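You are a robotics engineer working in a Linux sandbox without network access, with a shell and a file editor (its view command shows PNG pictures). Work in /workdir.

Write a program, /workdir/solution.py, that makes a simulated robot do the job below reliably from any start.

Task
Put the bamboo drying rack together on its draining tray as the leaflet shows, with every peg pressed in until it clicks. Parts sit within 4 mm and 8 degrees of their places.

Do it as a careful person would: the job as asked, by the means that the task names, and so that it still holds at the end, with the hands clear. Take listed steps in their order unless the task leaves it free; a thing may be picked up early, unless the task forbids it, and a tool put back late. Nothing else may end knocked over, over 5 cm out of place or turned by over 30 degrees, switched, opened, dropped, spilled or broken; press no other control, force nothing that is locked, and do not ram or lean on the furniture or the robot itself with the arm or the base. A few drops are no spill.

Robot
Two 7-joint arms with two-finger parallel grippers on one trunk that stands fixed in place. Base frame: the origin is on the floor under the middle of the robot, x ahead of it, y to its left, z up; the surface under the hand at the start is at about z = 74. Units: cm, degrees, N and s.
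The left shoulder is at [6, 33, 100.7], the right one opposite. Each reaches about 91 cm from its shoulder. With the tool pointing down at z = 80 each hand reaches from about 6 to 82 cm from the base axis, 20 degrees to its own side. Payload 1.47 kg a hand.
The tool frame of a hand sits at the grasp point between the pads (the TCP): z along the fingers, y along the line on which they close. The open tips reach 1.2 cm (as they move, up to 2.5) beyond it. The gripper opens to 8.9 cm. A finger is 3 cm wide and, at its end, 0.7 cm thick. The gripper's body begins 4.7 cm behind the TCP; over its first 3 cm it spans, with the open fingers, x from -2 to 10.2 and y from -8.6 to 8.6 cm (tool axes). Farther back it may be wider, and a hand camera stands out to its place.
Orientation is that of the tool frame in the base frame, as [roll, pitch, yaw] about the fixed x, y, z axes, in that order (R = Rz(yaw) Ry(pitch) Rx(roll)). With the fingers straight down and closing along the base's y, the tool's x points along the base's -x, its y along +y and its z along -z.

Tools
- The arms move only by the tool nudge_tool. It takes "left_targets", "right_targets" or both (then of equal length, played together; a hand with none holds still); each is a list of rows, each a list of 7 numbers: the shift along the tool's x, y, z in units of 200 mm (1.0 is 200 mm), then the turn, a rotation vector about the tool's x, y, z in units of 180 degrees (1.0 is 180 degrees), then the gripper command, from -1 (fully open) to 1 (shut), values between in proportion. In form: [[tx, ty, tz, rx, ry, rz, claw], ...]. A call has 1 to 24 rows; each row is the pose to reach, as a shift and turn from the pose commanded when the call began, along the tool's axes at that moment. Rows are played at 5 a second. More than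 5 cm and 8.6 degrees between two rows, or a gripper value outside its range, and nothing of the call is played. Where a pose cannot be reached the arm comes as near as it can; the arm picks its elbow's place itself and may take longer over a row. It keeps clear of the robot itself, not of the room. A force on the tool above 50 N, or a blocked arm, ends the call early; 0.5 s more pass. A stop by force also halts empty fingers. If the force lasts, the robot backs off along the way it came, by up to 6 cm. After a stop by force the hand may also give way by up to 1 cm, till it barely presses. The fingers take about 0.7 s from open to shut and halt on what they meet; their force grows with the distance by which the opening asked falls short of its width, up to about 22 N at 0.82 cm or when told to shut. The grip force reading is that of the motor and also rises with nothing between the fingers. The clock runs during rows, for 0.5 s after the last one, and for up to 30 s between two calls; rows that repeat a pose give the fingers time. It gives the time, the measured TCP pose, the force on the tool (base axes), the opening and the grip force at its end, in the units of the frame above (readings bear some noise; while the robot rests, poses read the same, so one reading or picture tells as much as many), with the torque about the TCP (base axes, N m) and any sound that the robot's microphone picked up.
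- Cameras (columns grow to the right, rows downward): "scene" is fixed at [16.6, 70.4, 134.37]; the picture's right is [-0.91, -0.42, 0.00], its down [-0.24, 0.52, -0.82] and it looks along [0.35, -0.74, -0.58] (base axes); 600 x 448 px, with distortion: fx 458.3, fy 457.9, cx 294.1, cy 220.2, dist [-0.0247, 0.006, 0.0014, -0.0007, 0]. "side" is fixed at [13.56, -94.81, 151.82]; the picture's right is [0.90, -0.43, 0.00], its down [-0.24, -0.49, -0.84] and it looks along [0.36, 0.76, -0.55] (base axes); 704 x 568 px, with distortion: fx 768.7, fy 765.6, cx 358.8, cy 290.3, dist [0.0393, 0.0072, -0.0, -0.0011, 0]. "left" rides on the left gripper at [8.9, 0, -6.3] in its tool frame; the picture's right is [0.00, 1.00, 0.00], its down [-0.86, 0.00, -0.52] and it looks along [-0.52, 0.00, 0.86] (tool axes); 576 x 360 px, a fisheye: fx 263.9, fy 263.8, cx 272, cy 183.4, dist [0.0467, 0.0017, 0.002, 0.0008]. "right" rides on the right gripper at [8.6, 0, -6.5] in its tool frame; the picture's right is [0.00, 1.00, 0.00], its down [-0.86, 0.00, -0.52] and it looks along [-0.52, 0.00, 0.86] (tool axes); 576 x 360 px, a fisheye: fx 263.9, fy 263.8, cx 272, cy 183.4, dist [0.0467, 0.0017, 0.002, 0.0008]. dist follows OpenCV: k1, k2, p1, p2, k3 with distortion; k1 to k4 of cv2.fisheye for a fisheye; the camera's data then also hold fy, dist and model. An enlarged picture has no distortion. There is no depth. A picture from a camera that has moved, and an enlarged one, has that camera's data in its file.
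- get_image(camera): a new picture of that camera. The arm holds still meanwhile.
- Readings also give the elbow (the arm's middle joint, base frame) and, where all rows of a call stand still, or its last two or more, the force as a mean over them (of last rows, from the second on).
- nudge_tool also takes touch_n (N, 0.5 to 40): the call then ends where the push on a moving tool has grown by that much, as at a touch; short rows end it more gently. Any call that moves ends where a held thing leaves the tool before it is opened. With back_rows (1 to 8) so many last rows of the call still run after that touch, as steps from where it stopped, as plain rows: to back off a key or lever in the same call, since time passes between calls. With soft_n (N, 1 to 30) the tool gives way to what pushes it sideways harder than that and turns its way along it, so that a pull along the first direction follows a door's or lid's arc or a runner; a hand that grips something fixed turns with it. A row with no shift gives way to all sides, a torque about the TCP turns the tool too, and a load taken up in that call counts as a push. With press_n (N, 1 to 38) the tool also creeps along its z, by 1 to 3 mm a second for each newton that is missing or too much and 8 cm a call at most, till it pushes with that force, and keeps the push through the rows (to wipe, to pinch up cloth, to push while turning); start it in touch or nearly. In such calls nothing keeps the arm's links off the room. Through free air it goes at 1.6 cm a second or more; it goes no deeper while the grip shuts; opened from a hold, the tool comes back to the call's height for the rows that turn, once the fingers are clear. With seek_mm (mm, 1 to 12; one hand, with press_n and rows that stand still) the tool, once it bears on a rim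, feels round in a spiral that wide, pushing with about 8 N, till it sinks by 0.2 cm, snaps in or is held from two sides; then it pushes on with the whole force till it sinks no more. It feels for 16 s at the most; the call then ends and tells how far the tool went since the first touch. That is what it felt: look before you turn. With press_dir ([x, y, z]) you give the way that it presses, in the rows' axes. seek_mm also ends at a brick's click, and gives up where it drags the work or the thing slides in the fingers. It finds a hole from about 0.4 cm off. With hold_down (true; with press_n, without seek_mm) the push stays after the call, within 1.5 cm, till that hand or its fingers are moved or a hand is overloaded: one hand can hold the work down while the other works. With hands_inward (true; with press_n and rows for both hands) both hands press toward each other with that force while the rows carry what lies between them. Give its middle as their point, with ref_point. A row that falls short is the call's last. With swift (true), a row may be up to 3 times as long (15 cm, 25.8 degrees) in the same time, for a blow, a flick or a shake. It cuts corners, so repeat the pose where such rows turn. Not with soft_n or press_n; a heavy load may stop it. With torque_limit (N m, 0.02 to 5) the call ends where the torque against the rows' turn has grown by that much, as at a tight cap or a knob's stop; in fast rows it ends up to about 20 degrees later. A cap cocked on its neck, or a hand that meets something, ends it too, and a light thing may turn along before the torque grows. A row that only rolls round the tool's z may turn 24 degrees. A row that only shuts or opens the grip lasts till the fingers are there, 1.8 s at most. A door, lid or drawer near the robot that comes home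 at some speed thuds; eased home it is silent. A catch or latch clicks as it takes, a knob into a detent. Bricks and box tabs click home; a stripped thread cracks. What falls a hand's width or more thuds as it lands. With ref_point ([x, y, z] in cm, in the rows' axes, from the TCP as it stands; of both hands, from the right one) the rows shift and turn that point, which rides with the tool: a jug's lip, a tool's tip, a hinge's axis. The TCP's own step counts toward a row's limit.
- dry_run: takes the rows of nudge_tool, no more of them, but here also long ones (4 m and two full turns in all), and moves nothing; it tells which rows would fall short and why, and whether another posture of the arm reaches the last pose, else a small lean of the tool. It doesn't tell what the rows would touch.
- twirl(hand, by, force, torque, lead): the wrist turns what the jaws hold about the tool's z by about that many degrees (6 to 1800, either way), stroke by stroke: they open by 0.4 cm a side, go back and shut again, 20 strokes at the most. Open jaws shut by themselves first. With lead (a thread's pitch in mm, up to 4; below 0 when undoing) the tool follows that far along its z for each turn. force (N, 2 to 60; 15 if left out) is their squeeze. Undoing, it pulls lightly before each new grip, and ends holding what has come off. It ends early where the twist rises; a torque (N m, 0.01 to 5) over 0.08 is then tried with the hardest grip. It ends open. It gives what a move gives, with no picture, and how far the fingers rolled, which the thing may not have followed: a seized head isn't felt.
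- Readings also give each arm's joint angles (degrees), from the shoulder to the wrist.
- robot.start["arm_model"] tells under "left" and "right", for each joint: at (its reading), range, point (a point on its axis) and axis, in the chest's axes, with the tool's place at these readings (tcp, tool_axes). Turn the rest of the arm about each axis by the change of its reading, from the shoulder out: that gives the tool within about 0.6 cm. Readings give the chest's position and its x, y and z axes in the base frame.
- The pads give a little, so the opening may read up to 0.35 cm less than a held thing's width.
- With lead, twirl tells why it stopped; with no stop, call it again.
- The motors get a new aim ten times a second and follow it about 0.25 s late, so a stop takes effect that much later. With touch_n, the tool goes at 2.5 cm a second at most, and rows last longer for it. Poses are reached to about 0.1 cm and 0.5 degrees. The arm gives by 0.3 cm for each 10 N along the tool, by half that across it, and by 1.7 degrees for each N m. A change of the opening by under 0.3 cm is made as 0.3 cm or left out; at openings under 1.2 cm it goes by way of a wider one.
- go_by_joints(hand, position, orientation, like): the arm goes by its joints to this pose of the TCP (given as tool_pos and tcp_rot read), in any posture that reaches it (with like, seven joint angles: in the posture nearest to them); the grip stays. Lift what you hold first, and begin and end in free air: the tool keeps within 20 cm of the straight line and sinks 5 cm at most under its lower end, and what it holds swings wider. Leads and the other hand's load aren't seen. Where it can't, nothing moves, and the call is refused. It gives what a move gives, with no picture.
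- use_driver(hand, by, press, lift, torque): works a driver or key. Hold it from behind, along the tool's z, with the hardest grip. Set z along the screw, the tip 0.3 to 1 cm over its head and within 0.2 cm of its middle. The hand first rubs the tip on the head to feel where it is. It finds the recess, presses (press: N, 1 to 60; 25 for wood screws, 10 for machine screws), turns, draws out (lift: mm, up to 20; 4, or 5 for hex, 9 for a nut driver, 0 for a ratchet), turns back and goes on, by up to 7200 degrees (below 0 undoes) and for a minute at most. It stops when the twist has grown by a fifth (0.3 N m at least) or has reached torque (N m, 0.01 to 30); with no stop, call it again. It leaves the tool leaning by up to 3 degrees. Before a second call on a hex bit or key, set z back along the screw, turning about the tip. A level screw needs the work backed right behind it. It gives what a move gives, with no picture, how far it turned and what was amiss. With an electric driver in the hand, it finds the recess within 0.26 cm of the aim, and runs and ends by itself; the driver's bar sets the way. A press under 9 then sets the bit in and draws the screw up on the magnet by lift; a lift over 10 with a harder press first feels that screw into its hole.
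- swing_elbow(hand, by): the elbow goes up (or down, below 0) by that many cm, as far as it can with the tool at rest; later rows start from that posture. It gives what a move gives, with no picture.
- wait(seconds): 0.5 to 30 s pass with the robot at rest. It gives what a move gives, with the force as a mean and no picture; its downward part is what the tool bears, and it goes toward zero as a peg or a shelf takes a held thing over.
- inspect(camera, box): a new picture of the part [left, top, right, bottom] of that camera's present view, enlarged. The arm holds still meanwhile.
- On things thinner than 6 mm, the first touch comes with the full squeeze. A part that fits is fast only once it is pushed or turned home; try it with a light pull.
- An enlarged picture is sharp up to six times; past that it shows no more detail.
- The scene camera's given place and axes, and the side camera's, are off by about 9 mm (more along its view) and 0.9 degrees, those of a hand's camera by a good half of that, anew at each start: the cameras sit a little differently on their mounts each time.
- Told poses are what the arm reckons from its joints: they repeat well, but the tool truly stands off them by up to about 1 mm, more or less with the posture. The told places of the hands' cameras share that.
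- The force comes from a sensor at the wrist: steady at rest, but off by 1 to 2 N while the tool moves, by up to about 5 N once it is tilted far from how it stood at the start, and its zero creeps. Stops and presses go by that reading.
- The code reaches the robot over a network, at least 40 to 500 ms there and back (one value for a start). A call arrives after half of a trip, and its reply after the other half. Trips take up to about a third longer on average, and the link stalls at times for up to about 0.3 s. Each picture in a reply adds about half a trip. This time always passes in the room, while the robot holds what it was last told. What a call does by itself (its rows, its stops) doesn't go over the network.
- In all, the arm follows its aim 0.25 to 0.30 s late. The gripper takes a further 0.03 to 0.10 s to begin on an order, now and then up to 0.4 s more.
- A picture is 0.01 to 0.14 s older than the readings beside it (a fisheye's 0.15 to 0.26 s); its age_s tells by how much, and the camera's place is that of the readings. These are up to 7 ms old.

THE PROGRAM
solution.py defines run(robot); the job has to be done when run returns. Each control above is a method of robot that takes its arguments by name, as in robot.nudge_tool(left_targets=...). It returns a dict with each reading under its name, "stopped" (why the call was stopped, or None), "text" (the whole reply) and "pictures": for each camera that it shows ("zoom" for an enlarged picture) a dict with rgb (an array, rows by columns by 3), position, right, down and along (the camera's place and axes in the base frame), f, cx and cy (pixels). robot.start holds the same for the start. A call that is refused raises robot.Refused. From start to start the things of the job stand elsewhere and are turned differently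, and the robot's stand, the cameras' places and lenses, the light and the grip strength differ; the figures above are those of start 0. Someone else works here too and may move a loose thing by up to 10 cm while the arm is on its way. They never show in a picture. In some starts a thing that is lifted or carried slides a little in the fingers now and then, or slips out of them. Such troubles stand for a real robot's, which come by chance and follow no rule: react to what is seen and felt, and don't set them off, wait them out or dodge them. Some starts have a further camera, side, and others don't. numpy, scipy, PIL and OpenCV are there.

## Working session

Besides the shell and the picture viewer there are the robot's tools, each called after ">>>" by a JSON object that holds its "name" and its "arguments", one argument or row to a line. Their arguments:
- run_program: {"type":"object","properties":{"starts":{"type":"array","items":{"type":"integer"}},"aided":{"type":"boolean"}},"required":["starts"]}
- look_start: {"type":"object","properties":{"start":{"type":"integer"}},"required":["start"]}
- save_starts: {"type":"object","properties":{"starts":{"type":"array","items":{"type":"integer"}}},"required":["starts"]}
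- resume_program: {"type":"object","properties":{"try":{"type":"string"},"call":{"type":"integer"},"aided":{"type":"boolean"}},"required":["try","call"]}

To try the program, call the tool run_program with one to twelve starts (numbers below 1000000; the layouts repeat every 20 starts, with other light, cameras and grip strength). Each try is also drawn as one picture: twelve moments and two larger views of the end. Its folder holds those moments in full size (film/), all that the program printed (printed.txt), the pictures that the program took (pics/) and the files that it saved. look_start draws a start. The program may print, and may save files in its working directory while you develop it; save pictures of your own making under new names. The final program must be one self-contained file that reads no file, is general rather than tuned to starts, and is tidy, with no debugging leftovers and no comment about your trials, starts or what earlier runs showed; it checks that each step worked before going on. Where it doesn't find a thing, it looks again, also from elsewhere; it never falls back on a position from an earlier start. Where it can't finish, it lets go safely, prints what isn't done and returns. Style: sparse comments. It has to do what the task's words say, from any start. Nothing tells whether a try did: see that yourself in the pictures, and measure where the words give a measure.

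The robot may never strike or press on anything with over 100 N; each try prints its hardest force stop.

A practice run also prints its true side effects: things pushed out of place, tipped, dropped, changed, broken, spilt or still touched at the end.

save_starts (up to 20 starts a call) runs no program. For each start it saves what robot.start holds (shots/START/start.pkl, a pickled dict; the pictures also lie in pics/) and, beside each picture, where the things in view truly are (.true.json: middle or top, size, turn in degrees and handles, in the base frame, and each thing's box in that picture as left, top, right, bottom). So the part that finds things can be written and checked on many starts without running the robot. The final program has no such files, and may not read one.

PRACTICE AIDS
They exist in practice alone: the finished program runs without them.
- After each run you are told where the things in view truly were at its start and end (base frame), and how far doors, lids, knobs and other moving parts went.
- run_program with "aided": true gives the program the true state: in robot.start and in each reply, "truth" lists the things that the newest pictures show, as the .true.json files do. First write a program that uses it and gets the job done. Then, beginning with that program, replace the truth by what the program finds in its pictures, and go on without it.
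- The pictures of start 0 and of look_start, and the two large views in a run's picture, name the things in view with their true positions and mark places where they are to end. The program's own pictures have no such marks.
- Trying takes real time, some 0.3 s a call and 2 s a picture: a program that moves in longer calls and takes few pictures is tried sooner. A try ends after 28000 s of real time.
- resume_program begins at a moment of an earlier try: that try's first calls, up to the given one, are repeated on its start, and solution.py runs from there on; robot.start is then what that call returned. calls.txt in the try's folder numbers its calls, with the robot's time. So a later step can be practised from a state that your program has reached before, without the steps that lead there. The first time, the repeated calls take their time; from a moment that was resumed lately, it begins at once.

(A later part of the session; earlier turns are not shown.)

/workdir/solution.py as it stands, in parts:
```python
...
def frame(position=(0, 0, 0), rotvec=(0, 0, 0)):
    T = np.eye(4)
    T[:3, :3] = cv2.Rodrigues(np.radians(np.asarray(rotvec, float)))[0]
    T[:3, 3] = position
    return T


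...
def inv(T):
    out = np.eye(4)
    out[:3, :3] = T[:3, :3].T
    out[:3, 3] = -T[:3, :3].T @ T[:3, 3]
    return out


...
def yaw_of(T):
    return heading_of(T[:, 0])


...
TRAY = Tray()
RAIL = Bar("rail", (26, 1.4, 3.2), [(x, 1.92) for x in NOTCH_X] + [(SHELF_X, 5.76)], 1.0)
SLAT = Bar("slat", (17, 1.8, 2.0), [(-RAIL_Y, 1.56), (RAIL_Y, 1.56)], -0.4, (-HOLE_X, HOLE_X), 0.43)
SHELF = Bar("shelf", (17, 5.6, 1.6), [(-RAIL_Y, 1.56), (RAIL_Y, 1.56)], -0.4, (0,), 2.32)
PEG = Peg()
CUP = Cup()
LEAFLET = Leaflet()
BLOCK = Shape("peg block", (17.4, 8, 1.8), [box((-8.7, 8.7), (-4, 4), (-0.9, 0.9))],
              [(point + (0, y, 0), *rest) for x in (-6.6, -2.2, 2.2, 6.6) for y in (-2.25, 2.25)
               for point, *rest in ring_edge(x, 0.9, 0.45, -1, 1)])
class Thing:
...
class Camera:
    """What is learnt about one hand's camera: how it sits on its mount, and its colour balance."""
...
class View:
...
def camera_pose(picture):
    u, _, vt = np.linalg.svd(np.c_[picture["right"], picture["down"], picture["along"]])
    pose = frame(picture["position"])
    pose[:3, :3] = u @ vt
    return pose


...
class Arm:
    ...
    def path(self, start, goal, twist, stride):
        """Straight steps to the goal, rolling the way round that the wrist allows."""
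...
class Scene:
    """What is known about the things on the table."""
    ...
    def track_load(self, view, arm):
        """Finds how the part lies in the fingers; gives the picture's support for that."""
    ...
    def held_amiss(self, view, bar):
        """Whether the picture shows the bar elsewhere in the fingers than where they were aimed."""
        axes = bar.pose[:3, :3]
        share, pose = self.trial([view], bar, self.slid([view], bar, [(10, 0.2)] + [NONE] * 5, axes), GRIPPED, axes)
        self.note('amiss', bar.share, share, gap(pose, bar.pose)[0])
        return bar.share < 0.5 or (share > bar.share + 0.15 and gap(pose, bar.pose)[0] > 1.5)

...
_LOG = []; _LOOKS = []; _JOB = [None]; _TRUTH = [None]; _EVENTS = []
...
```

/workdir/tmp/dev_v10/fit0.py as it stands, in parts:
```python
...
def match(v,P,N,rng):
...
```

```bash
cd /workdir; export OMP_NUM_THREADS=1; sed -n 112,135p runs/035_start900/log.txt | cut -c1-200; cat runs/034_start900/pics/069_left.json; ls tmp/*.py | tr '\n' ' '; cat dev/b_shapes.py | sed -n 1,260p
```

```text
== slat 1
  #48 t142 r 16r  p[37.94, -42.03, 105.98] F[0.1, 0.7, 0.0] w8.88 g0 J[26.0, -35.0, -31.0, 128.0, -17.0, 83.0, -88.0] 
 plan left slat [52.5, 25.5, 75.0] face0 c0.0 tips[0.0, 0.0, -0.6] (25.4 -76 ln0) o3.3
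  #49 t145 l 10r  p[52.51, 25.49, 84.74] F[0.0, 0.2, 0.0] w8.88 g0 J[23.0, 10.0, -14.0, 126.0, 3.0, 44.0, -78.0] 
  #50 look 16 miss [0.01, -0.01, -0.02]
   observe shelf at [69.32, 24.2, 74.82] d[0.0, 0.13, 0.02, 0.0, 0.0, 0.08] s1.00/211 
   observe slat at [52.5, 25.64, 75.0] d[0.0, 0.13, 0.0, -0.0, -0.0, -0.07] s1.00/192 
   observe slat at [46.4, 28.01, 75.0] d[-0.01, 0.1, 0.0, -0.0, 0.0, -0.13] s1.00/209 
   observe slat at [40.67, 29.6, 75.0] d[-0.01, 0.11, 0.0, 0.0, 0.0, -0.06] s0.97/113 
   observe slat at [57.76, 26.7, 74.99] d[0.01, 0.13, -0.01, -0.01, -0.0, -0.03] s0.98/210 
  #51 t150 l 17r {'touch_n': 6} p[52.51, 25.64, 76.79] F[-0.3, -0.1, 0.0] w3.28 g0 J[21.0, 20.0, -11.0, 128.0, 7.0, 32.0, -81.0] 
  #52 t152 l 2r  p[52.5, 25.64, 76.77] F[-0.1, 0.1, 0.2] w1.79 g23 J[21.0, 20.0, -11.0, 128.0, 7.0, 32.0, -82.0] 
  #53 look 17 miss [-0.0, 0.0, -0.01]
   observe shelf at [69.31, 24.24, 74.82] d[-0.01, 0.04, 0.02, 0.0, 0.01, 0.05] s0.99/87 
   observe slat at [46.38, 28.05, 75.02] d[-0.03, 0.04, 0.02, -0.0, 0.01, -0.02] s0.97/115 
   observe slat at [40.63, 29.64, 75.01] d[-0.03, 0.03, 0.01, 0.0, 0.0, -0.14] s0.93/143 
   observe slat at [57.74, 26.72, 75.03] d[-0.02, 0.03, 0.03, -0.0, -0.01, 0.04] s0.96/133 
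   held slat at [52.46, 25.67, 75.01] d[-0.04, 0.04, -0.01, 0.0, 0.05, 0.12] s0.99 
   amiss 0.99 0.99 0.01
  #54 t156 l 15r  p[60.16, 11.74, 82.36] F[0.2, 0.2, -0.8] w1.79 g23 J[39.0, 33.0, -21.0, 99.0, 15.0, 52.0, 11.0] 
  #55 look 18 miss [-0.0, -0.03, -0.0]
   observe tray at [59.96, 1.22, 74.0] d[-0.15, 0.09, 0.0, -0.0, 0.0, -0.08] s0.86/418 0.06 
   observe shelf at [69.2, 24.09, 74.78] d[-0.11, -0.15, -0.02, -0.0, -0.01, -0.14] s1.00/149 
   observe slat at [46.45, 27.8, 75.0] d[0.08, -0.25, -0.0, -0.0, 0.0, 0.02] s0.97/140 
{"position": [53.08, 17.03, 83.24], "right": [-0.9967, -0.081, 0.0013], "down": [-0.0686, 0.8523, 0.5184], "along": [-0.0431, 0.5167, -0.8551], "f": 263.9, "cx": 272.0, "cy": 183.4, "fy": 263.8, "dist": [0.0467, 0.0017, 0.002, 0.0008], "model": "fisheye", "age_s": 0.177}tmp/blk.py tmp/brief.py tmp/c1.py tmp/c2.py tmp/c3.py tmp/c4.py tmp/c5.py tmp/cal.py tmp/crowd.py tmp/crowd2.py tmp/crowd3.py tmp/cupexp.py tmp/drop.py tmp/ed.py tmp/f1.py tmp/final_v1.py tmp/final_v2.py tmp/gap.py tmp/h1.py tmp/h2.py tmp/h3.py tmp/lint.py tmp/mc.py tmp/mcdraw.py tmp/miss.py tmp/mounts.py tmp/ortho.py tmp/pegdrop.py tmp/pegs.py tmp/pics.py tmp/sag.py tmp/sheet.py tmp/slides.py tmp/sum.py tmp/t1.py tmp/t10.py tmp/t11.py tmp/t12.py tmp/t13.py tmp/t14.py tmp/t2.py tmp/t20.py tmp/t21.py tmp/t22.py tmp/t23.py tmp/t24.py tmp/t25.py tmp/t3.py tmp/t30.py tmp/t31.py tmp/t32.py tmp/t33.py tmp/t34.py tmp/t35.py tmp/t36.py tmp/t4.py tmp/t40.py tmp/t41.py tmp/t42.py tmp/t43.py tmp/t44.py tmp/t45.py tmp/t46.py tmp/t47.py tmp/t48.py tmp/t49.py tmp/t5.py tmp/t50.py tmp/t51.py tmp/t52.py tmp/t6.py tmp/t60.py tmp/t61.py tmp/t7.py tmp/t8.py tmp/t9.py tmp/trays.py tmp/v1.py tmp/v2.py tmp/v3.py tmp/v4.py 

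# ---------------------------------------------------------------- the kit

TABLE = 74.0
SHINE, COOL, WHITE, YELLOW = range(4)  # the picture channels in which an edge shows best
FLOOR = 0.4  # the tray's floor above the table
RAIL_Y = 6.0
NOTCH_X = (-10.6, -6.2, -1.8, 2.6)
SHELF_X = 8.8
HOLE_X = 3.0
TENON = 1.0


def box(x, y, z):
    return np.array([sorted(x), sorted(y), sorted(z)], float).T


def box_points(boxes, step):
    """Points all over the faces of the boxes."""
    out = []
    for lo, hi in boxes:
        axes = [np.linspace(a, b, int(np.ceil((b - a) / step)) + 1) for a, b in zip(lo, hi)]
        grid = np.stack(np.meshgrid(*axes, indexing="ij"), -1).reshape(-1, 3)
        out.append(grid[((grid == lo) | (grid == hi)).any(1)])
    return np.vstack(out)


EDGE = np.dtype([(name, float, 3) for name in ("point", "tangent", "out", "face", "beyond")] + [("channel", int)])


def line_edge(a, b, out, face, channel=SHINE, step=0.5):
    """Samples along the edge of a face; `out` is the way out of that face."""
    a, b = np.array(a, float), np.array(b, float)
    length = np.linalg.norm(b - a)
    along = np.linspace(0.2, length - 0.2, max(4, int(length / step)))
    return [(a + unit(b - a) * t, unit(b - a), out, face, out, channel) for t in along]


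def ring_edge(x, z, radius, outward, face_z, channel=SHINE):
    angles = np.linspace(0, 2 * np.pi, 2 * int(5 + 6 * radius), endpoint=False)
    return [(r * radius + (x, 0, z), np.cross(UP, r), outward * r, face_z * UP, outward * r, channel)
            for r in np.c_[np.cos(angles), np.sin(angles), 0 * angles]]


def silhouette(edges):
    """The same edges, for where only one of their two faces is seen."""
    return [(point, tangent, unit(np.add(face, beyond)), face, beyond, YELLOW)
            for point, tangent, _, face, beyond, _ in edges]


class Shape:
    """Boxes for hiding and clearance, points well inside, and edges to match in pictures."""
    round = bamboo = False
    hides = False  # whether it stands tall enough to hide parts
    steep = 0.15  # how squarely a face has to look at the camera

    def __init__(self, name, size, boxes, edges=(), core=(), step=0.6):
        self.name, self.size = name, np.array(size, float)
        self.boxes = np.array(boxes)
        self.edges = np.array(list(edges), EDGE)
        self.core = np.array(core, float)
        self.skin = box_points(self.boxes, step)

    def shown(self, edges, eyes, ups):
        """For each eye and upward direction in the shape's frame: which edges show."""
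        rays = unit(eyes[:, None] - edges["point"])
        face, beyond = (rays * edges["face"]).sum(2), (rays * edges["beyond"]).sum(2)
        lit = (edges["channel"] != SHINE) | (ups @ edges["face"].T > 0.6)
        return np.where(edges["channel"] == YELLOW, face * beyond < 0, (face > self.steep) & lit)

    def outline(self, pose, eye):
        return self.edges[self.shown(self.edges, apply(inv(pose), [eye]), pose[2:3, :3])[0]]


class Bar(Shape):
    """A bar along x, with notches (middle, width) cut into its top or, at a depth below 0, its underside."""
    bamboo = hides = True

    def __init__(self, name, size, notches, depth, holes=(), hole_radius=0.0):
        hx, hy, hz = np.array(size) / 2
        s = np.sign(depth)
        cuts = [-hx] + [x + k * w / 2 for x, w in notches for k in (-1, 1)] + [hx]
        floor = s * hz - depth
        boxes = [box((-hx, hx), (-hy, hy), (-s * hz, floor))]
        corners = []  # the two ends of an edge and the two faces that meet there
        for k in (-1, 1):
            corners += [((-hx, k * hy, -s * hz), (hx, k * hy, -s * hz), (0, k, 0), (0, 0, -s)),
                        ((k * hx, -hy, -s * hz), (k * hx, hy, -s * hz), (k, 0, 0), (0, 0, -s))]
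        for i, (a, b) in enumerate(zip(cuts, cuts[1:])):
            z = floor if i % 2 else s * hz
            corners += [((a, k * hy, z), (b, k * hy, z), (0, k, 0), (0, 0, s)) for k in (-1, 1)]
            if i % 2:
                continue
            boxes.append(box((a, b), (-hy, hy), (floor, z)))
            for x, k in ((a, -1), (b, 1)):
                foot, chamfer = (floor, 0.05 * (depth > 0)) if abs(x) < hx else (-z, 0)
                corners.append(((x - k * chamfer, -hy, z), (x - k * chamfer, hy, z), (k, 0, 0), (0, 0, s)))
                if abs(z - foot) > 0.5:
                    corners += [((x, j * hy, foot), (x, j * hy, z), (k, 0, 0), (0, j, 0)) for j in (-1, 1)]
        edges = []
        for a, b, one, other in corners:
            step = 0.5 if a[0] != b[0] else 0.25
            line = line_edge(a, b, one, other, step=step)
            edges += line + line_edge(a, b, other, one, step=step) + silhouette(line)
        for x, k in itertools.product(holes, (-1, 1)):
            edges += ring_edge(x, k * hz, hole_radius, -1, k)
        along = np.array([0.9, -0.9, 0.45, -0.45, 0.7, -0.7, 0.2, -0.2]) * hx
        core = [(x, 0, 0) for x in along if hole_radius < 1 or abs(x) > 3]
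        super().__init__(name, size, boxes, edges, core)
        self.period = 360 if depth > 0 else 180


class Rod(Shape):
    """A round thing along z. Its edges are given in a frame whose x points at the eye."""
    round = hides = True
    period = 360

    def __init__(self, name, steps, edges, core=()):
        boxes = [box((-radius * a, radius * a), (-radius * b, radius * b), span)
                 for radius, span in steps for a, b in ((0.95, 0.4), (0.4, 0.95), (0.72, 0.72))]
        radius, (_, top) = steps[0]
        super().__init__(name, (2 * radius, 2 * radius, 2 * top), boxes, edges, core)


def flanks(radius, low, high, channel):
    return [(point, tangent, out, (1, 0, 0), (-1, 0, 0), channel) for k in (-1, 1)
            for point, tangent, out, *_ in line_edge((0, k * radius, low), (0, k * radius, high), (0, k, 0), UP, step=0.3)]


class Peg(Rod):
    bamboo = True
    steep = 0.7

    def __init__(self, radius=0.64, half=4.25, tenon_radius=0.4):
        shoulder = TENON - half
        edges = flanks(radius, shoulder, half - 0.2, YELLOW) + flanks(tenon_radius, -half, shoulder, YELLOW)
        edges += ring_edge(0, half - 0.05, radius - 0.04, 1, 1) + silhouette(ring_edge(0, half - 0.05, radius, 1, 1))
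        edges += silhouette(ring_edge(0, shoulder, radius, 1, -1) + ring_edge(0, -half, tenon_radius - 0.1, 1, -1))
        core = [(0, 0, z) for z in (3.4, -2.7, 1.2, -1.2, 2.3)]
        super().__init__("peg", [(radius, (shoulder, half)), (tenon_radius, (-half, shoulder))], edges, core)


class Cup(Rod):
    def __init__(self, radius=2.2, half=5.0):
        edges = ring_edge(0, half, radius, 1, 1, WHITE) + ring_edge(0, half, radius - 0.3, -1, 1, WHITE)
        edges += flanks(radius, -half, half, WHITE)
        edges += [(point, tangent, end, out, end, WHITE)
                  for k in (-1, 1) for point, tangent, out, end, *_ in ring_edge(0, k * half, radius, 1, k)]
        core = [(x, y, z) for x, y in ((0, 1.5), (0, -1.5), (1.5, 0), (-1.5, 0)) for z in (4, -4)]
        super().__init__("cup", [(radius, (-half, half))], edges, core)

    def shown(self, edges, eyes, ups):
        """Only what faces up is white; an upright face takes on the table's colour."""
        return super().shown(edges, eyes, ups) & (ups @ edges["face"].T > 0.5)


class Leaflet(Shape):
    """The card that stands behind the tray, from the middle of its lower edge, with y up its face."""
    hides = True

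    def __init__(self, half=21.0, height=30.0):
        edges = line_edge((-half, 0, 0), (half, 0, 0), (0, -1, 0), UP, WHITE, 1.0)
        for k in (-1, 1):
            edges += line_edge((k * half, 0, 0), (k * half, 10, 0), (k, 0, 0), UP, WHITE)
        super().__init__("leaflet", (2 * half, height, 1), [box((-half, half), (0, height), (-1, 0))], edges, step=2.0)


class Tray(Shape):
    """The tray, from the middle of its underside, with x along the rails."""
    period = 180

    def __init__(self, hx=14.036, hy=9.518, rim=1.40, wall=1.52, inner=0.796, outer=1.107, end=13.126, bead=0.175):
        boxes = [box((-13.8, 13.8), (-9.3, 9.3), (0, FLOOR))]
        edges = []
        x, y, z = hx - bead, hy - bead, rim - bead
        for k in (-1, 1):
            boxes += [box((-13.7, 13.7), (k * 9.25, k * 9.45), (0, z)), box((k * 13.75, k * 13.95), (-9.2, 9.2), (0, z))]
            edges += line_edge((-12.6, k * y, z), (12.6, k * y, z), (0, k, 0), UP, COOL)
            edges += line_edge((k * x, -8.1, z), (k * x, 8.1, z), (k, 0, 0), UP, COOL)
            for c in (-RAIL_Y, RAIL_Y):
                boxes.append(box((k * end, k * 13.5), (c - outer, c + outer), (0, wall)))
                edges += line_edge((k * end, c - 0.7, wall), (k * end, c + 0.7, wall), (-k, 0, 0), UP, WHITE)
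                for j in (-1, 1):
                    boxes.append(box((k * 11, k * end), (c + j * inner, c + j * outer), (0, wall)))
                    for d, out in ((inner, -j), (outer, j)):
                        edges += line_edge((k * 11.1, c + j * d, wall), (k * 12.9, c + j * d, wall),
                                           (0, out, 0), UP, WHITE, step=0.3)
        core = [(x, y, 0) for x in (12.3, -12.3, 6, -6) for y in (8, -8, 0)]
        super().__init__("tray", (28, 19, rim), boxes, edges, core)
        self.bead = bead

    def shown(self, edges, eyes, ups):
        toward = (unit(eyes[:, None] - edges["point"]) * edges["out"]).sum(2)
        return np.where(edges["channel"] == COOL, toward < 0.15, toward > 0.08)

    def outline(self, pose, eye):
        edges = super().outline(pose, eye)
        side = unit(np.cross(edges["tangent"], edges["point"] - apply(inv(pose), eye)))
        side *= np.sign((side * (edges["out"] + UP)).sum(1))[:, None]
        edges["point"] += self.bead * side * (edges["channel"] == COOL)[:, None]
        return edges


TRAY = Tray()
RAIL = Bar("rail", (26, 1.4, 3.2), [(x, 1.92) for x in NOTCH_X] + [(SHELF_X, 5.76)], 1.0)
SLAT = Bar("slat", (17, 1.8, 2.0), [(-RAIL_Y, 1.56), (RAIL_Y, 1.56)], -0.4, (-HOLE_X, HOLE_X), 0.43)
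SHELF = Bar("shelf", (17, 5.6, 1.6), [(-RAIL_Y, 1.56), (RAIL_Y, 1.56)], -0.4, (0,), 2.32)
PEG = Peg()
CUP = Cup()
LEAFLET = Leaflet()
BLOCK = Shape("peg block", (17.4, 8, 1.8), [box((-8.7, 8.7), (-4, 4), (-0.9, 0.9))],
              [(point + (0, y, 0), *rest) for x in (-6.6, -2.2, 2.2, 6.6) for y in (-2.25, 2.25)
               for point, *rest in ring_edge(x, 0.9, 0.45, -1, 1)])


class Thing:
    def __init__(self, shape, pose):
        self.shape, self.pose = shape, pose
        self.offset = None  # its pose in the tool's frame while it is held
        self.origin = pose  # where it was last picked up
        self.share = None  # how well the last picture bore it out, if that showed it
        self.failures = collections.Counter()  # by arm

    @property
    def place(self):
        return self.pose[:3, 3]


def tip_reach(width):
    """How far the fingertips stand beyond the TCP; they swing on links 5.5 cm long."""
    return np.sqrt(5.5 ** 2 - ((width - 2) / 2) ** 2) - 3.02


def finger_boxes(width):
    e, w = tip_reach(width), width / 2
    out = []
    for k in (-1, 1):
        out += [box((-1.55, 1.55), (k * w, k * (w + 0.7)), (e - 4.0, e)),
                box((-1.0, 1.0), (k * w, k * (w + 1.35)), (e - 4.0, e - 0.7)),
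                box((-1.3, 1.3), (k * w, k * (w + 2.0)), (e - 5.4, e - 4.0)),
                box((-1.5, 1.5), (k * min(w + 0.3, 1.5), k * (w + 3.4)), (-7.0, e - 5.4))]
    return np.array(out)


BODY_BOXES = np.array([box((-2.3, 2.3), (-6.2, 6.2), (-7.7, -4.7)), box((-5.8, 3.8), (-5.2, 5.2), (-14, -7.7)),
                       box((-5, 5), (-5, 5), (-30, -14)), box((6.5, 11), (-2.2, 2.2), (-9.8, -4.9)),
                       box((3, 8), (-1, 1), (-13, -7.7))])


def hand_boxes(width):
    """The whole hand, with a margin round its body."""
    return np.vstack([finger_boxes(width), BODY_BOXES + [[-0.6], [0.6]]])


class Hand(Shape):
    hides = True

    def __init__(self, width):
        super().__init__("hand", (0, 0, 0), np.vstack([finger_boxes(width), BODY_BOXES]), step=0.8)
```

```bash
cd /workdir; export OMP_NUM_THREADS=1; cat > tmp/t70.py <<'E'
import pickle,json,cv2,numpy as np,sys
sys.path.insert(0,'.')
from solution import *
import solution as S
L=pickle.load(open('runs/035_start900/looks.pkl','rb'))
SH={s.name:s for s in (TRAY,RAIL,SLAT,SHELF,PEG,CUP,LEAFLET,BLOCK)}
def build(l,run,n):
    pic=json.load(open(f'runs/{run}/pics/{n:03d}_left.json')); pic['rgb']=cv2.imread(f'runs/{run}/pics/{n:03d}_left.png')[...,::-1]
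    mount=inv(l['tool'])@camera_pose(l['pic'])
    cam=Camera(); cam.error=l['error']; cam.gains=l['gains']
    tool=camera_pose(pic)@inv(mount)
    return View(pic,cam,tool,l['width'])
l=L[17]
for n in (69,89,105,123):
    v=build(l,'034_start900',n)
    sc=Scene(); th=[Thing(SH[a],p) for a,p,s in l['things']]
    sc.tray=th[0]; sc.parts=[t for t in th[1:] if t.shape not in (LEAFLET,BLOCK)]
    bar=min(sc.parts,key=lambda t:np.linalg.norm(t.place-v.tool[:3,3]))
    class A: pass
    arm=A(); arm.load=bar; arm.pose=v.tool
    off=inv(L[17]['tool'])@min([Thing(SH[a],p) for a,p,s in L[17]['things']],key=lambda t:np.linalg.norm(t.place-L[17]['tool'][:3,3])).pose
    print(n,np.round(v.tool[:3,3],2),np.round(bar.place,2),round(yaw_of(v.tool),1),round(yaw_of(bar.pose),1))
    for dx in (-0.2,-0.1,0,0.1,0.2):
      for dz in (-0.1,0,0.1):
        bar.pose=v.tool@frame((dx,0,dz))@off; bar.offset=off
        S._LOG.clear()
        bar.share=sc.track_load(v,arm); am=sc.held_amiss(v,bar)
        print('  ',dx,dz,am,[s.split('] d')[-1] for s in S._LOG])
E
python tmp/t70.py 2>&1 | cut -c1-220
```

```text
69 [52.42 25.61 76.72] [52.5  25.64 75.  ] -85.4 94.4
   -0.2 -0.1 False ['[0.18, 0.05, 0.0, 0.0, 0.11, 0.17] s1.00 ', '   amiss 1.0 0.99 0.0']
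   -0.2 0 False ['[0.1, 0.05, -0.0, 0.0, -0.18, 0.16] s0.97 ', '   amiss 0.97 0.99 0.02']
   -0.2 0.1 False ['[0.0, 0.03, -0.0, -0.0, -0.55, 0.06] s0.82 ', '[-0.18, 0.05, 0.19, -0.0, 0.12, -0.17] s0.99 loose ', '   amiss 0.99 0.99 0.0']
   -0.1 -0.1 False ['[0.08, 0.05, 0.0, 0.0, 0.12, 0.17] s1.00 ', '   amiss 1.0 0.99 0.0']
   -0.1 0 False ['[0.01, 0.05, -0.01, 0.0, -0.15, 0.17] s0.99 ', '   amiss 0.99 0.99 0.01']
   -0.1 0.1 False ['[-0.09, 0.03, -0.0, -0.0, -0.55, 0.06] s0.82 ', '[-0.08, 0.05, 0.19, -0.0, 0.12, -0.17] s0.99 loose ', '   amiss 0.99 1.0 0.0']
   0 -0.1 False ['[-0.01, 0.05, 0.0, 0.0, 0.12, 0.17] s0.99 ', '   amiss 0.99 0.99 0.0']
   0 0 False ['[-0.09, 0.05, -0.01, 0.0, -0.16, 0.16] s0.99 ', '   amiss 0.99 0.99 0.01']
   0 0.1 False ['[-0.18, 0.03, -0.01, 0.0, -0.54, 0.06] s0.82 ', '[0.02, 0.05, 0.19, -0.0, 0.12, -0.17] s0.99 loose ', '   amiss 0.99 1.0 0.0']
   0.1 -0.1 False ['[-0.11, 0.05, 0.0, 0.0, 0.13, 0.17] s0.99 ', '   amiss 0.99 0.99 0.0']
   0.1 0 False ['[-0.17, 0.05, -0.01, 0.0, -0.11, 0.17] s0.99 ', '   amiss 0.99 0.99 0.01']
   0.1 0.1 False ['[-0.27, 0.03, -0.01, 0.0, -0.52, 0.06] s0.83 ', '[0.12, 0.05, 0.19, -0.0, 0.12, -0.17] s1.00 loose ', '   amiss 1.0 0.99 0.0']
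   0.2 -0.1 False ['[-0.21, 0.05, -0.0, 0.0, 0.14, 0.17] s0.99 ', '   amiss 0.99 0.99 0.01']
   0.2 0 False ['[-0.27, 0.05, -0.01, 0.0, -0.09, 0.17] s0.99 ', '   amiss 0.99 0.99 0.02']
   0.2 0.1 False ['[-0.37, 0.03, -0.01, 0.0, -0.47, 0.07] s0.84 ', '[0.22, 0.05, 0.19, -0.0, 0.12, -0.17] s1.00 loose ', '   amiss 1.0 1.0 0.0']
89 [52.24 25.65 76.81] [52.5  25.64 75.  ] -92.4 94.4
   -0.2 -0.1 False ['[0.21, 0.04, 0.01, 0.01, 0.23, 0.07] s1.00 ', '   amiss 1.0 1.0 0.01']
   -0.2 0 False ['[0.11, 0.04, 0.0, 0.01, -0.04, 0.1] s0.99 ', '   amiss 0.99 1.0 0.0']
   -0.2 0.1 False ['[0.05, 0.04, -0.0, 0.0, -0.4, 0.07] s0.91 ', '   amiss 0.91 0.91 0.0']
   -0.1 -0.1 False ['[0.11, 0.04, 0.01, 0.01, 0.17, 0.07] s1.00 ', '   amiss 1.0 1.0 0.01']
   -0.1 0 False ['[0.01, 0.04, 0.0, 0.01, -0.05, 0.1] s1.00 ', '   amiss 1.0 1.0 0.0']
   -0.1 0.1 False ['[-0.04, 0.04, -0.01, 0.0, -0.18, 0.1] s0.97 ', '   amiss 0.97 0.93 0.01']
   0 -0.1 False ['[0.02, 0.04, 0.01, 0.01, 0.26, 0.07] s1.00 ', '   amiss 1.0 1.0 0.01']
   0 0 False ['[-0.08, 0.04, 0.0, 0.01, -0.05, 0.1] s1.00 ', '   amiss 1.0 1.0 0.0']
   0 0.1 False ['[-0.11, 0.04, -0.01, 0.0, 0.14, 0.1] s0.88 ', '[0.09, 0.04, 0.09, -0.01, -0.12, -0.1] s1.00 loose ', '   amiss 0.88 0.88 0.01']
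   0.1 -0.1 False ['[-0.08, 0.04, 0.0, 0.01, 0.2, 0.07] s1.00 ', '   amiss 1.0 1.0 0.01']
   0.1 0 False ['[-0.18, 0.04, 0.0, 0.01, -0.06, 0.1] s1.00 ', '   amiss 1.0 1.0 0.01']
   0.1 0.1 False ['[-0.19, 0.04, -0.01, 0.0, 0.23, 0.11] s0.85 ', '[0.19, 0.04, 0.09, -0.01, -0.08, -0.1] s1.00 loose ', '   amiss 1.0 1.0 0.0']
   0.2 -0.1 False ['[-0.17, 0.04, 0.0, 0.01, 0.21, 0.07] s1.00 ', '   amiss 1.0 1.0 0.01']
   0.2 0 False ['[-0.28, 0.04, 0.0, 0.01, -0.04, 0.1] s1.00 ', '   amiss 1.0 1.0 0.01']
   0.2 0.1 False ['[-0.28, 0.04, -0.01, 0.0, 0.24, 0.11] s0.85 ', '[0.29, 0.04, 0.09, -0.01, -0.1, -0.1] s1.00 loose ', '   amiss 1.0 1.0 0.0']
105 [40.72 29.53 76.8 ] [40.67 29.6  75.  ] -90.4 89.4
   -0.2 -0.1 False ['[0.1, 0.05, 0.01, 0.0, 0.03, 0.41] s0.97 ', '   amiss 0.97 0.98 0.05']
   -0.2 0 False ['[0.09, 0.05, -0.01, 0.0, -0.05, 0.41] s0.99 ', '   amiss 0.99 0.99 0.0']
   -0.2 0.1 False ['[-0.02, 0.04, -0.0, 0.0, -0.48, 0.3] s0.88 ', '[-0.09, 0.05, 0.12, -0.0, -0.02, -0.42] s0.99 loose ', '   amiss 0.88 0.88 0.0']
   -0.1 -0.1 False ['[0.06, 0.05, 0.01, 0.01, 0.19, 0.41] s0.99 ', '   amiss 0.99 0.99 0.0']
   -0.1 0 False ['[-0.01, 0.05, -0.01, 0.0, -0.04, 0.41] s0.99 ', '   amiss 0.99 0.99 0.0']
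   -0.1 0.1 False ['[-0.11, 0.04, -0.01, 0.0, -0.48, 0.3] s0.88 ', '[0.01, 0.05, 0.12, -0.0, -0.02, -0.42] s0.99 loose ', '   amiss 0.88 0.88 0.0']
   0 -0.1 False ['[-0.04, 0.05, 0.0, 0.0, 0.18, 0.41] s0.99 ', '   amiss 0.99 0.99 0.01']
   0 0 False ['[-0.11, 0.05, -0.01, 0.0, -0.04, 0.42] s0.99 ', '   amiss 0.99 0.99 0.0']
   0 0.1 False ['[-0.2, 0.04, -0.01, 0.01, -0.45, 0.3] s0.89 ', '[0.11, 0.05, 0.12, -0.0, -0.02, -0.42] s0.99 loose ', '   amiss 0.89 0.88 0.01']
   0.1 -0.1 False ['[-0.13, 0.05, 0.0, 0.0, 0.19, 0.41] s0.99 ', '   amiss 0.99 0.99 0.01']
   0.1 0 False ['[-0.21, 0.05, -0.01, 0.0, -0.04, 0.42] s0.99 ', '   amiss 0.99 0.99 0.0']
   0.1 0.1 False ['[-0.26, 0.04, -0.01, 0.01, 0.1, 0.36] s0.84 ', '[0.21, 0.05, 0.12, -0.0, -0.02, -0.42] s0.99 loose ', '   amiss 0.99 0.99 0.0']
   0.2 -0.1 False ['[-0.22, 0.05, 0.0, 0.0, 0.19, 0.41] s0.99 ', '   amiss 0.99 0.99 0.02']
   0.2 0 False ['[-0.31, 0.05, -0.01, 0.0, -0.03, 0.42] s0.99 ', '   amiss 0.99 0.99 0.0']
   0.2 0.1 False ['[-0.3, 0.04, -0.0, 0.0, 0.01, 0.37] s0.83 ', '[0.31, 0.05, 0.12, -0.0, -0.03, -0.42] s0.99 loose ', '   amiss 0.99 0.99 0.0']
123 [39.58 29.88 76.8 ] [40.67 29.6  75.  ] -85.6 89.4
   -0.2 -0.1 False ['[0.22, 0.05, 0.01, 0.01, 0.08, 0.4] s0.99 ', '   amiss 0.99 0.99 0.01']
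   -0.2 0 False ['[0.15, 0.05, -0.0, 0.01, -0.21, 0.4] s0.99 ', '   amiss 0.99 0.99 0.0']
   -0.2 0.1 False ['[0.06, 0.04, -0.0, 0.0, -0.54, 0.32] s0.89 ', '[-0.17, 0.05, 0.13, -0.01, -0.14, -0.4] s0.99 loose ', '   amiss 0.89 0.89 0.01']
   -0.1 -0.1 False ['[0.13, 0.05, 0.01, 0.01, 0.09, 0.4] s0.99 ', '   amiss 0.99 0.99 0.0']
   -0.1 0 False ['[0.05, 0.05, -0.0, 0.01, -0.2, 0.4] s0.99 ', '   amiss 0.99 0.99 0.0']
   -0.1 0.1 False ['[-0.03, 0.04, -0.01, 0.0, -0.42, 0.33] s0.89 ', '[-0.07, 0.05, 0.13, -0.01, -0.14, -0.4] s0.99 loose ', '   amiss 0.89 0.89 0.01']
   0 -0.1 False ['[0.03, 0.05, 0.0, 0.01, 0.09, 0.39] s0.99 ', '   amiss 0.99 0.99 0.0']
   0 0 False ['[-0.05, 0.05, -0.0, 0.01, -0.21, 0.4] s0.99 ', '   amiss 0.99 0.99 0.0']
   0 0.1 False ['[-0.08, 0.05, -0.01, 0.01, 0.22, 0.37] s0.84 ', '[0.03, 0.05, 0.13, -0.01, -0.14, -0.4] s0.99 loose ', '   amiss 0.84 0.81 0.03']
   0.1 -0.1 False ['[-0.06, 0.05, 0.0, 0.01, 0.09, 0.39] s0.99 ', '   amiss 0.99 0.99 0.01']
   0.1 0 False ['[-0.15, 0.05, -0.0, 0.01, -0.2, 0.4] s0.99 ', '   amiss 0.99 0.99 0.0']
   0.1 0.1 False ['[-0.15, 0.05, -0.01, 0.0, 0.31, 0.37] s0.80 ', '[0.13, 0.05, 0.13, -0.01, -0.14, -0.4] s0.99 loose ', '   amiss 0.99 0.99 0.0']
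   0.2 -0.1 False ['[-0.15, 0.05, 0.0, 0.01, 0.1, 0.39] s0.99 ', '   amiss 0.99 0.99 0.01']
   0.2 0 False ['[-0.24, 0.05, -0.01, 0.0, -0.2, 0.4] s0.99 ', '   amiss 0.99 0.99 0.01']
   0.2 0.1 False ['[-0.24, 0.05, -0.01, 0.0, 0.31, 0.36] s0.80 ', '[0.23, 0.05, 0.13, -0.01, -0.14, -0.4] s0.99 loose ', '   amiss 0.99 0.99 0.0']
```

```bash
cd /workdir; cat > tmp/hops.py <<'E'
import glob,re,numpy as np,collections,pickle,ast
seqs=[]
for f in sorted(glob.glob('runs/02[4-9]*/log.txt')+glob.glob('runs/03*/log.txt')):
    cur=None
    for l in open(f):
        if l.startswith('=='): cur=None
        m=re.match(r'\s+short (\S+) (\[.*?\]) (\[.*?\])',l)
        if m:
            if cur is None: cur=dict(f=f,t=[],end=None); seqs.append(cur)
            cur['t'].append((float(m[1]),ast.literal_eval(m[2]),ast.literal_eval(m[3])))
        m=re.match(r'\s+ended (\[.*?\])',l)
        if m and cur is not None: cur['end']=ast.literal_eval(m[1])
n=np.array([len(s['t']) for s in seqs])
print(len(n),sorted(collections.Counter(n).items()))
E=np.array([s['end'] for s in seqs if s['end']])
print(E.mean(0),E.std(0),np.percentile(np.abs(E-E.mean(0)),[50,90,99],axis=0))
sc=np.array([np.subtract(t[2],t[1]) for s in seqs for t in s['t'] if t[0]>0.95]); print('scatter',sc.std(0))
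for s in seqs:
    if len(s['t'])>9: print(s['f'],len(s['t']),s['end'],[t[0] for t in s['t'][:9]],s['t'][-1])
pickle.dump(seqs,open('tmp/hops.pkl','wb'))
E
python tmp/hops.py
```

```text
226 [(np.int64(1), 160), (np.int64(2), 27), (np.int64(3), 7), (np.int64(4), 15), (np.int64(5), 7), (np.int64(6), 3), (np.int64(8), 1), (np.int64(10), 1), (np.int64(13), 1), (np.int64(14), 1), (np.int64(18), 1), (np.int64(27), 1), (np.int64(46), 1)]
[ 0.00884956 -0.01752212] [0.09695134 0.07652903] [[0.04884956 0.03752212]
 [0.16115044 0.11752212]
 [0.27557522 0.24626106]]
scatter [0.03634039 0.04856105]
runs/024_start423/log.txt 27 [-0.16, 0.11] [0.93, 0.92, 0.92, 0.95, 0.95, 0.94, 0.93, 0.95, 0.95] (0.84, [-0.54, -0.0], [-0.56, -0.04])
runs/024_start428/log.txt 13 [-0.25, -0.09] [0.94, 0.97, 0.93, 0.96, 0.94, 0.95, 0.96, 0.97, 0.97] (0.79, [-0.36, 0.0], [-0.41, 0.03])
runs/029_start615/log.txt 18 [0.1, 0.29] [0.69, 0.68, 0.66, 0.7, 0.7, 0.7, 0.68, 0.66, 0.67] (0.52, [-0.0, 0.31], [-0.04, 0.23])
runs/030_start717/log.txt 10 [0.25, 0.11] [0.99, 0.91, 0.99, 0.99, 1.0, 0.97, 1.0, 0.98, 1.01] (0.81, [0.27, 0.16], [0.31, 0.16])
runs/032_start481217/log.txt 14 [0.36, -0.07] [0.78, 0.75, 0.8, 0.78, 0.8, 0.77, 0.79, 0.79, 0.75] (0.58, [0.45, -0.16], [0.49, -0.16])
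runs/035_start906/log.txt 46 [0.17, -0.08] [0.93, 1.08, 1.07, 1.08, 1.07, 1.08, 1.07, 1.09, 1.06] (0.91, [0.18, -0.0], [0.23, -0.06])
```

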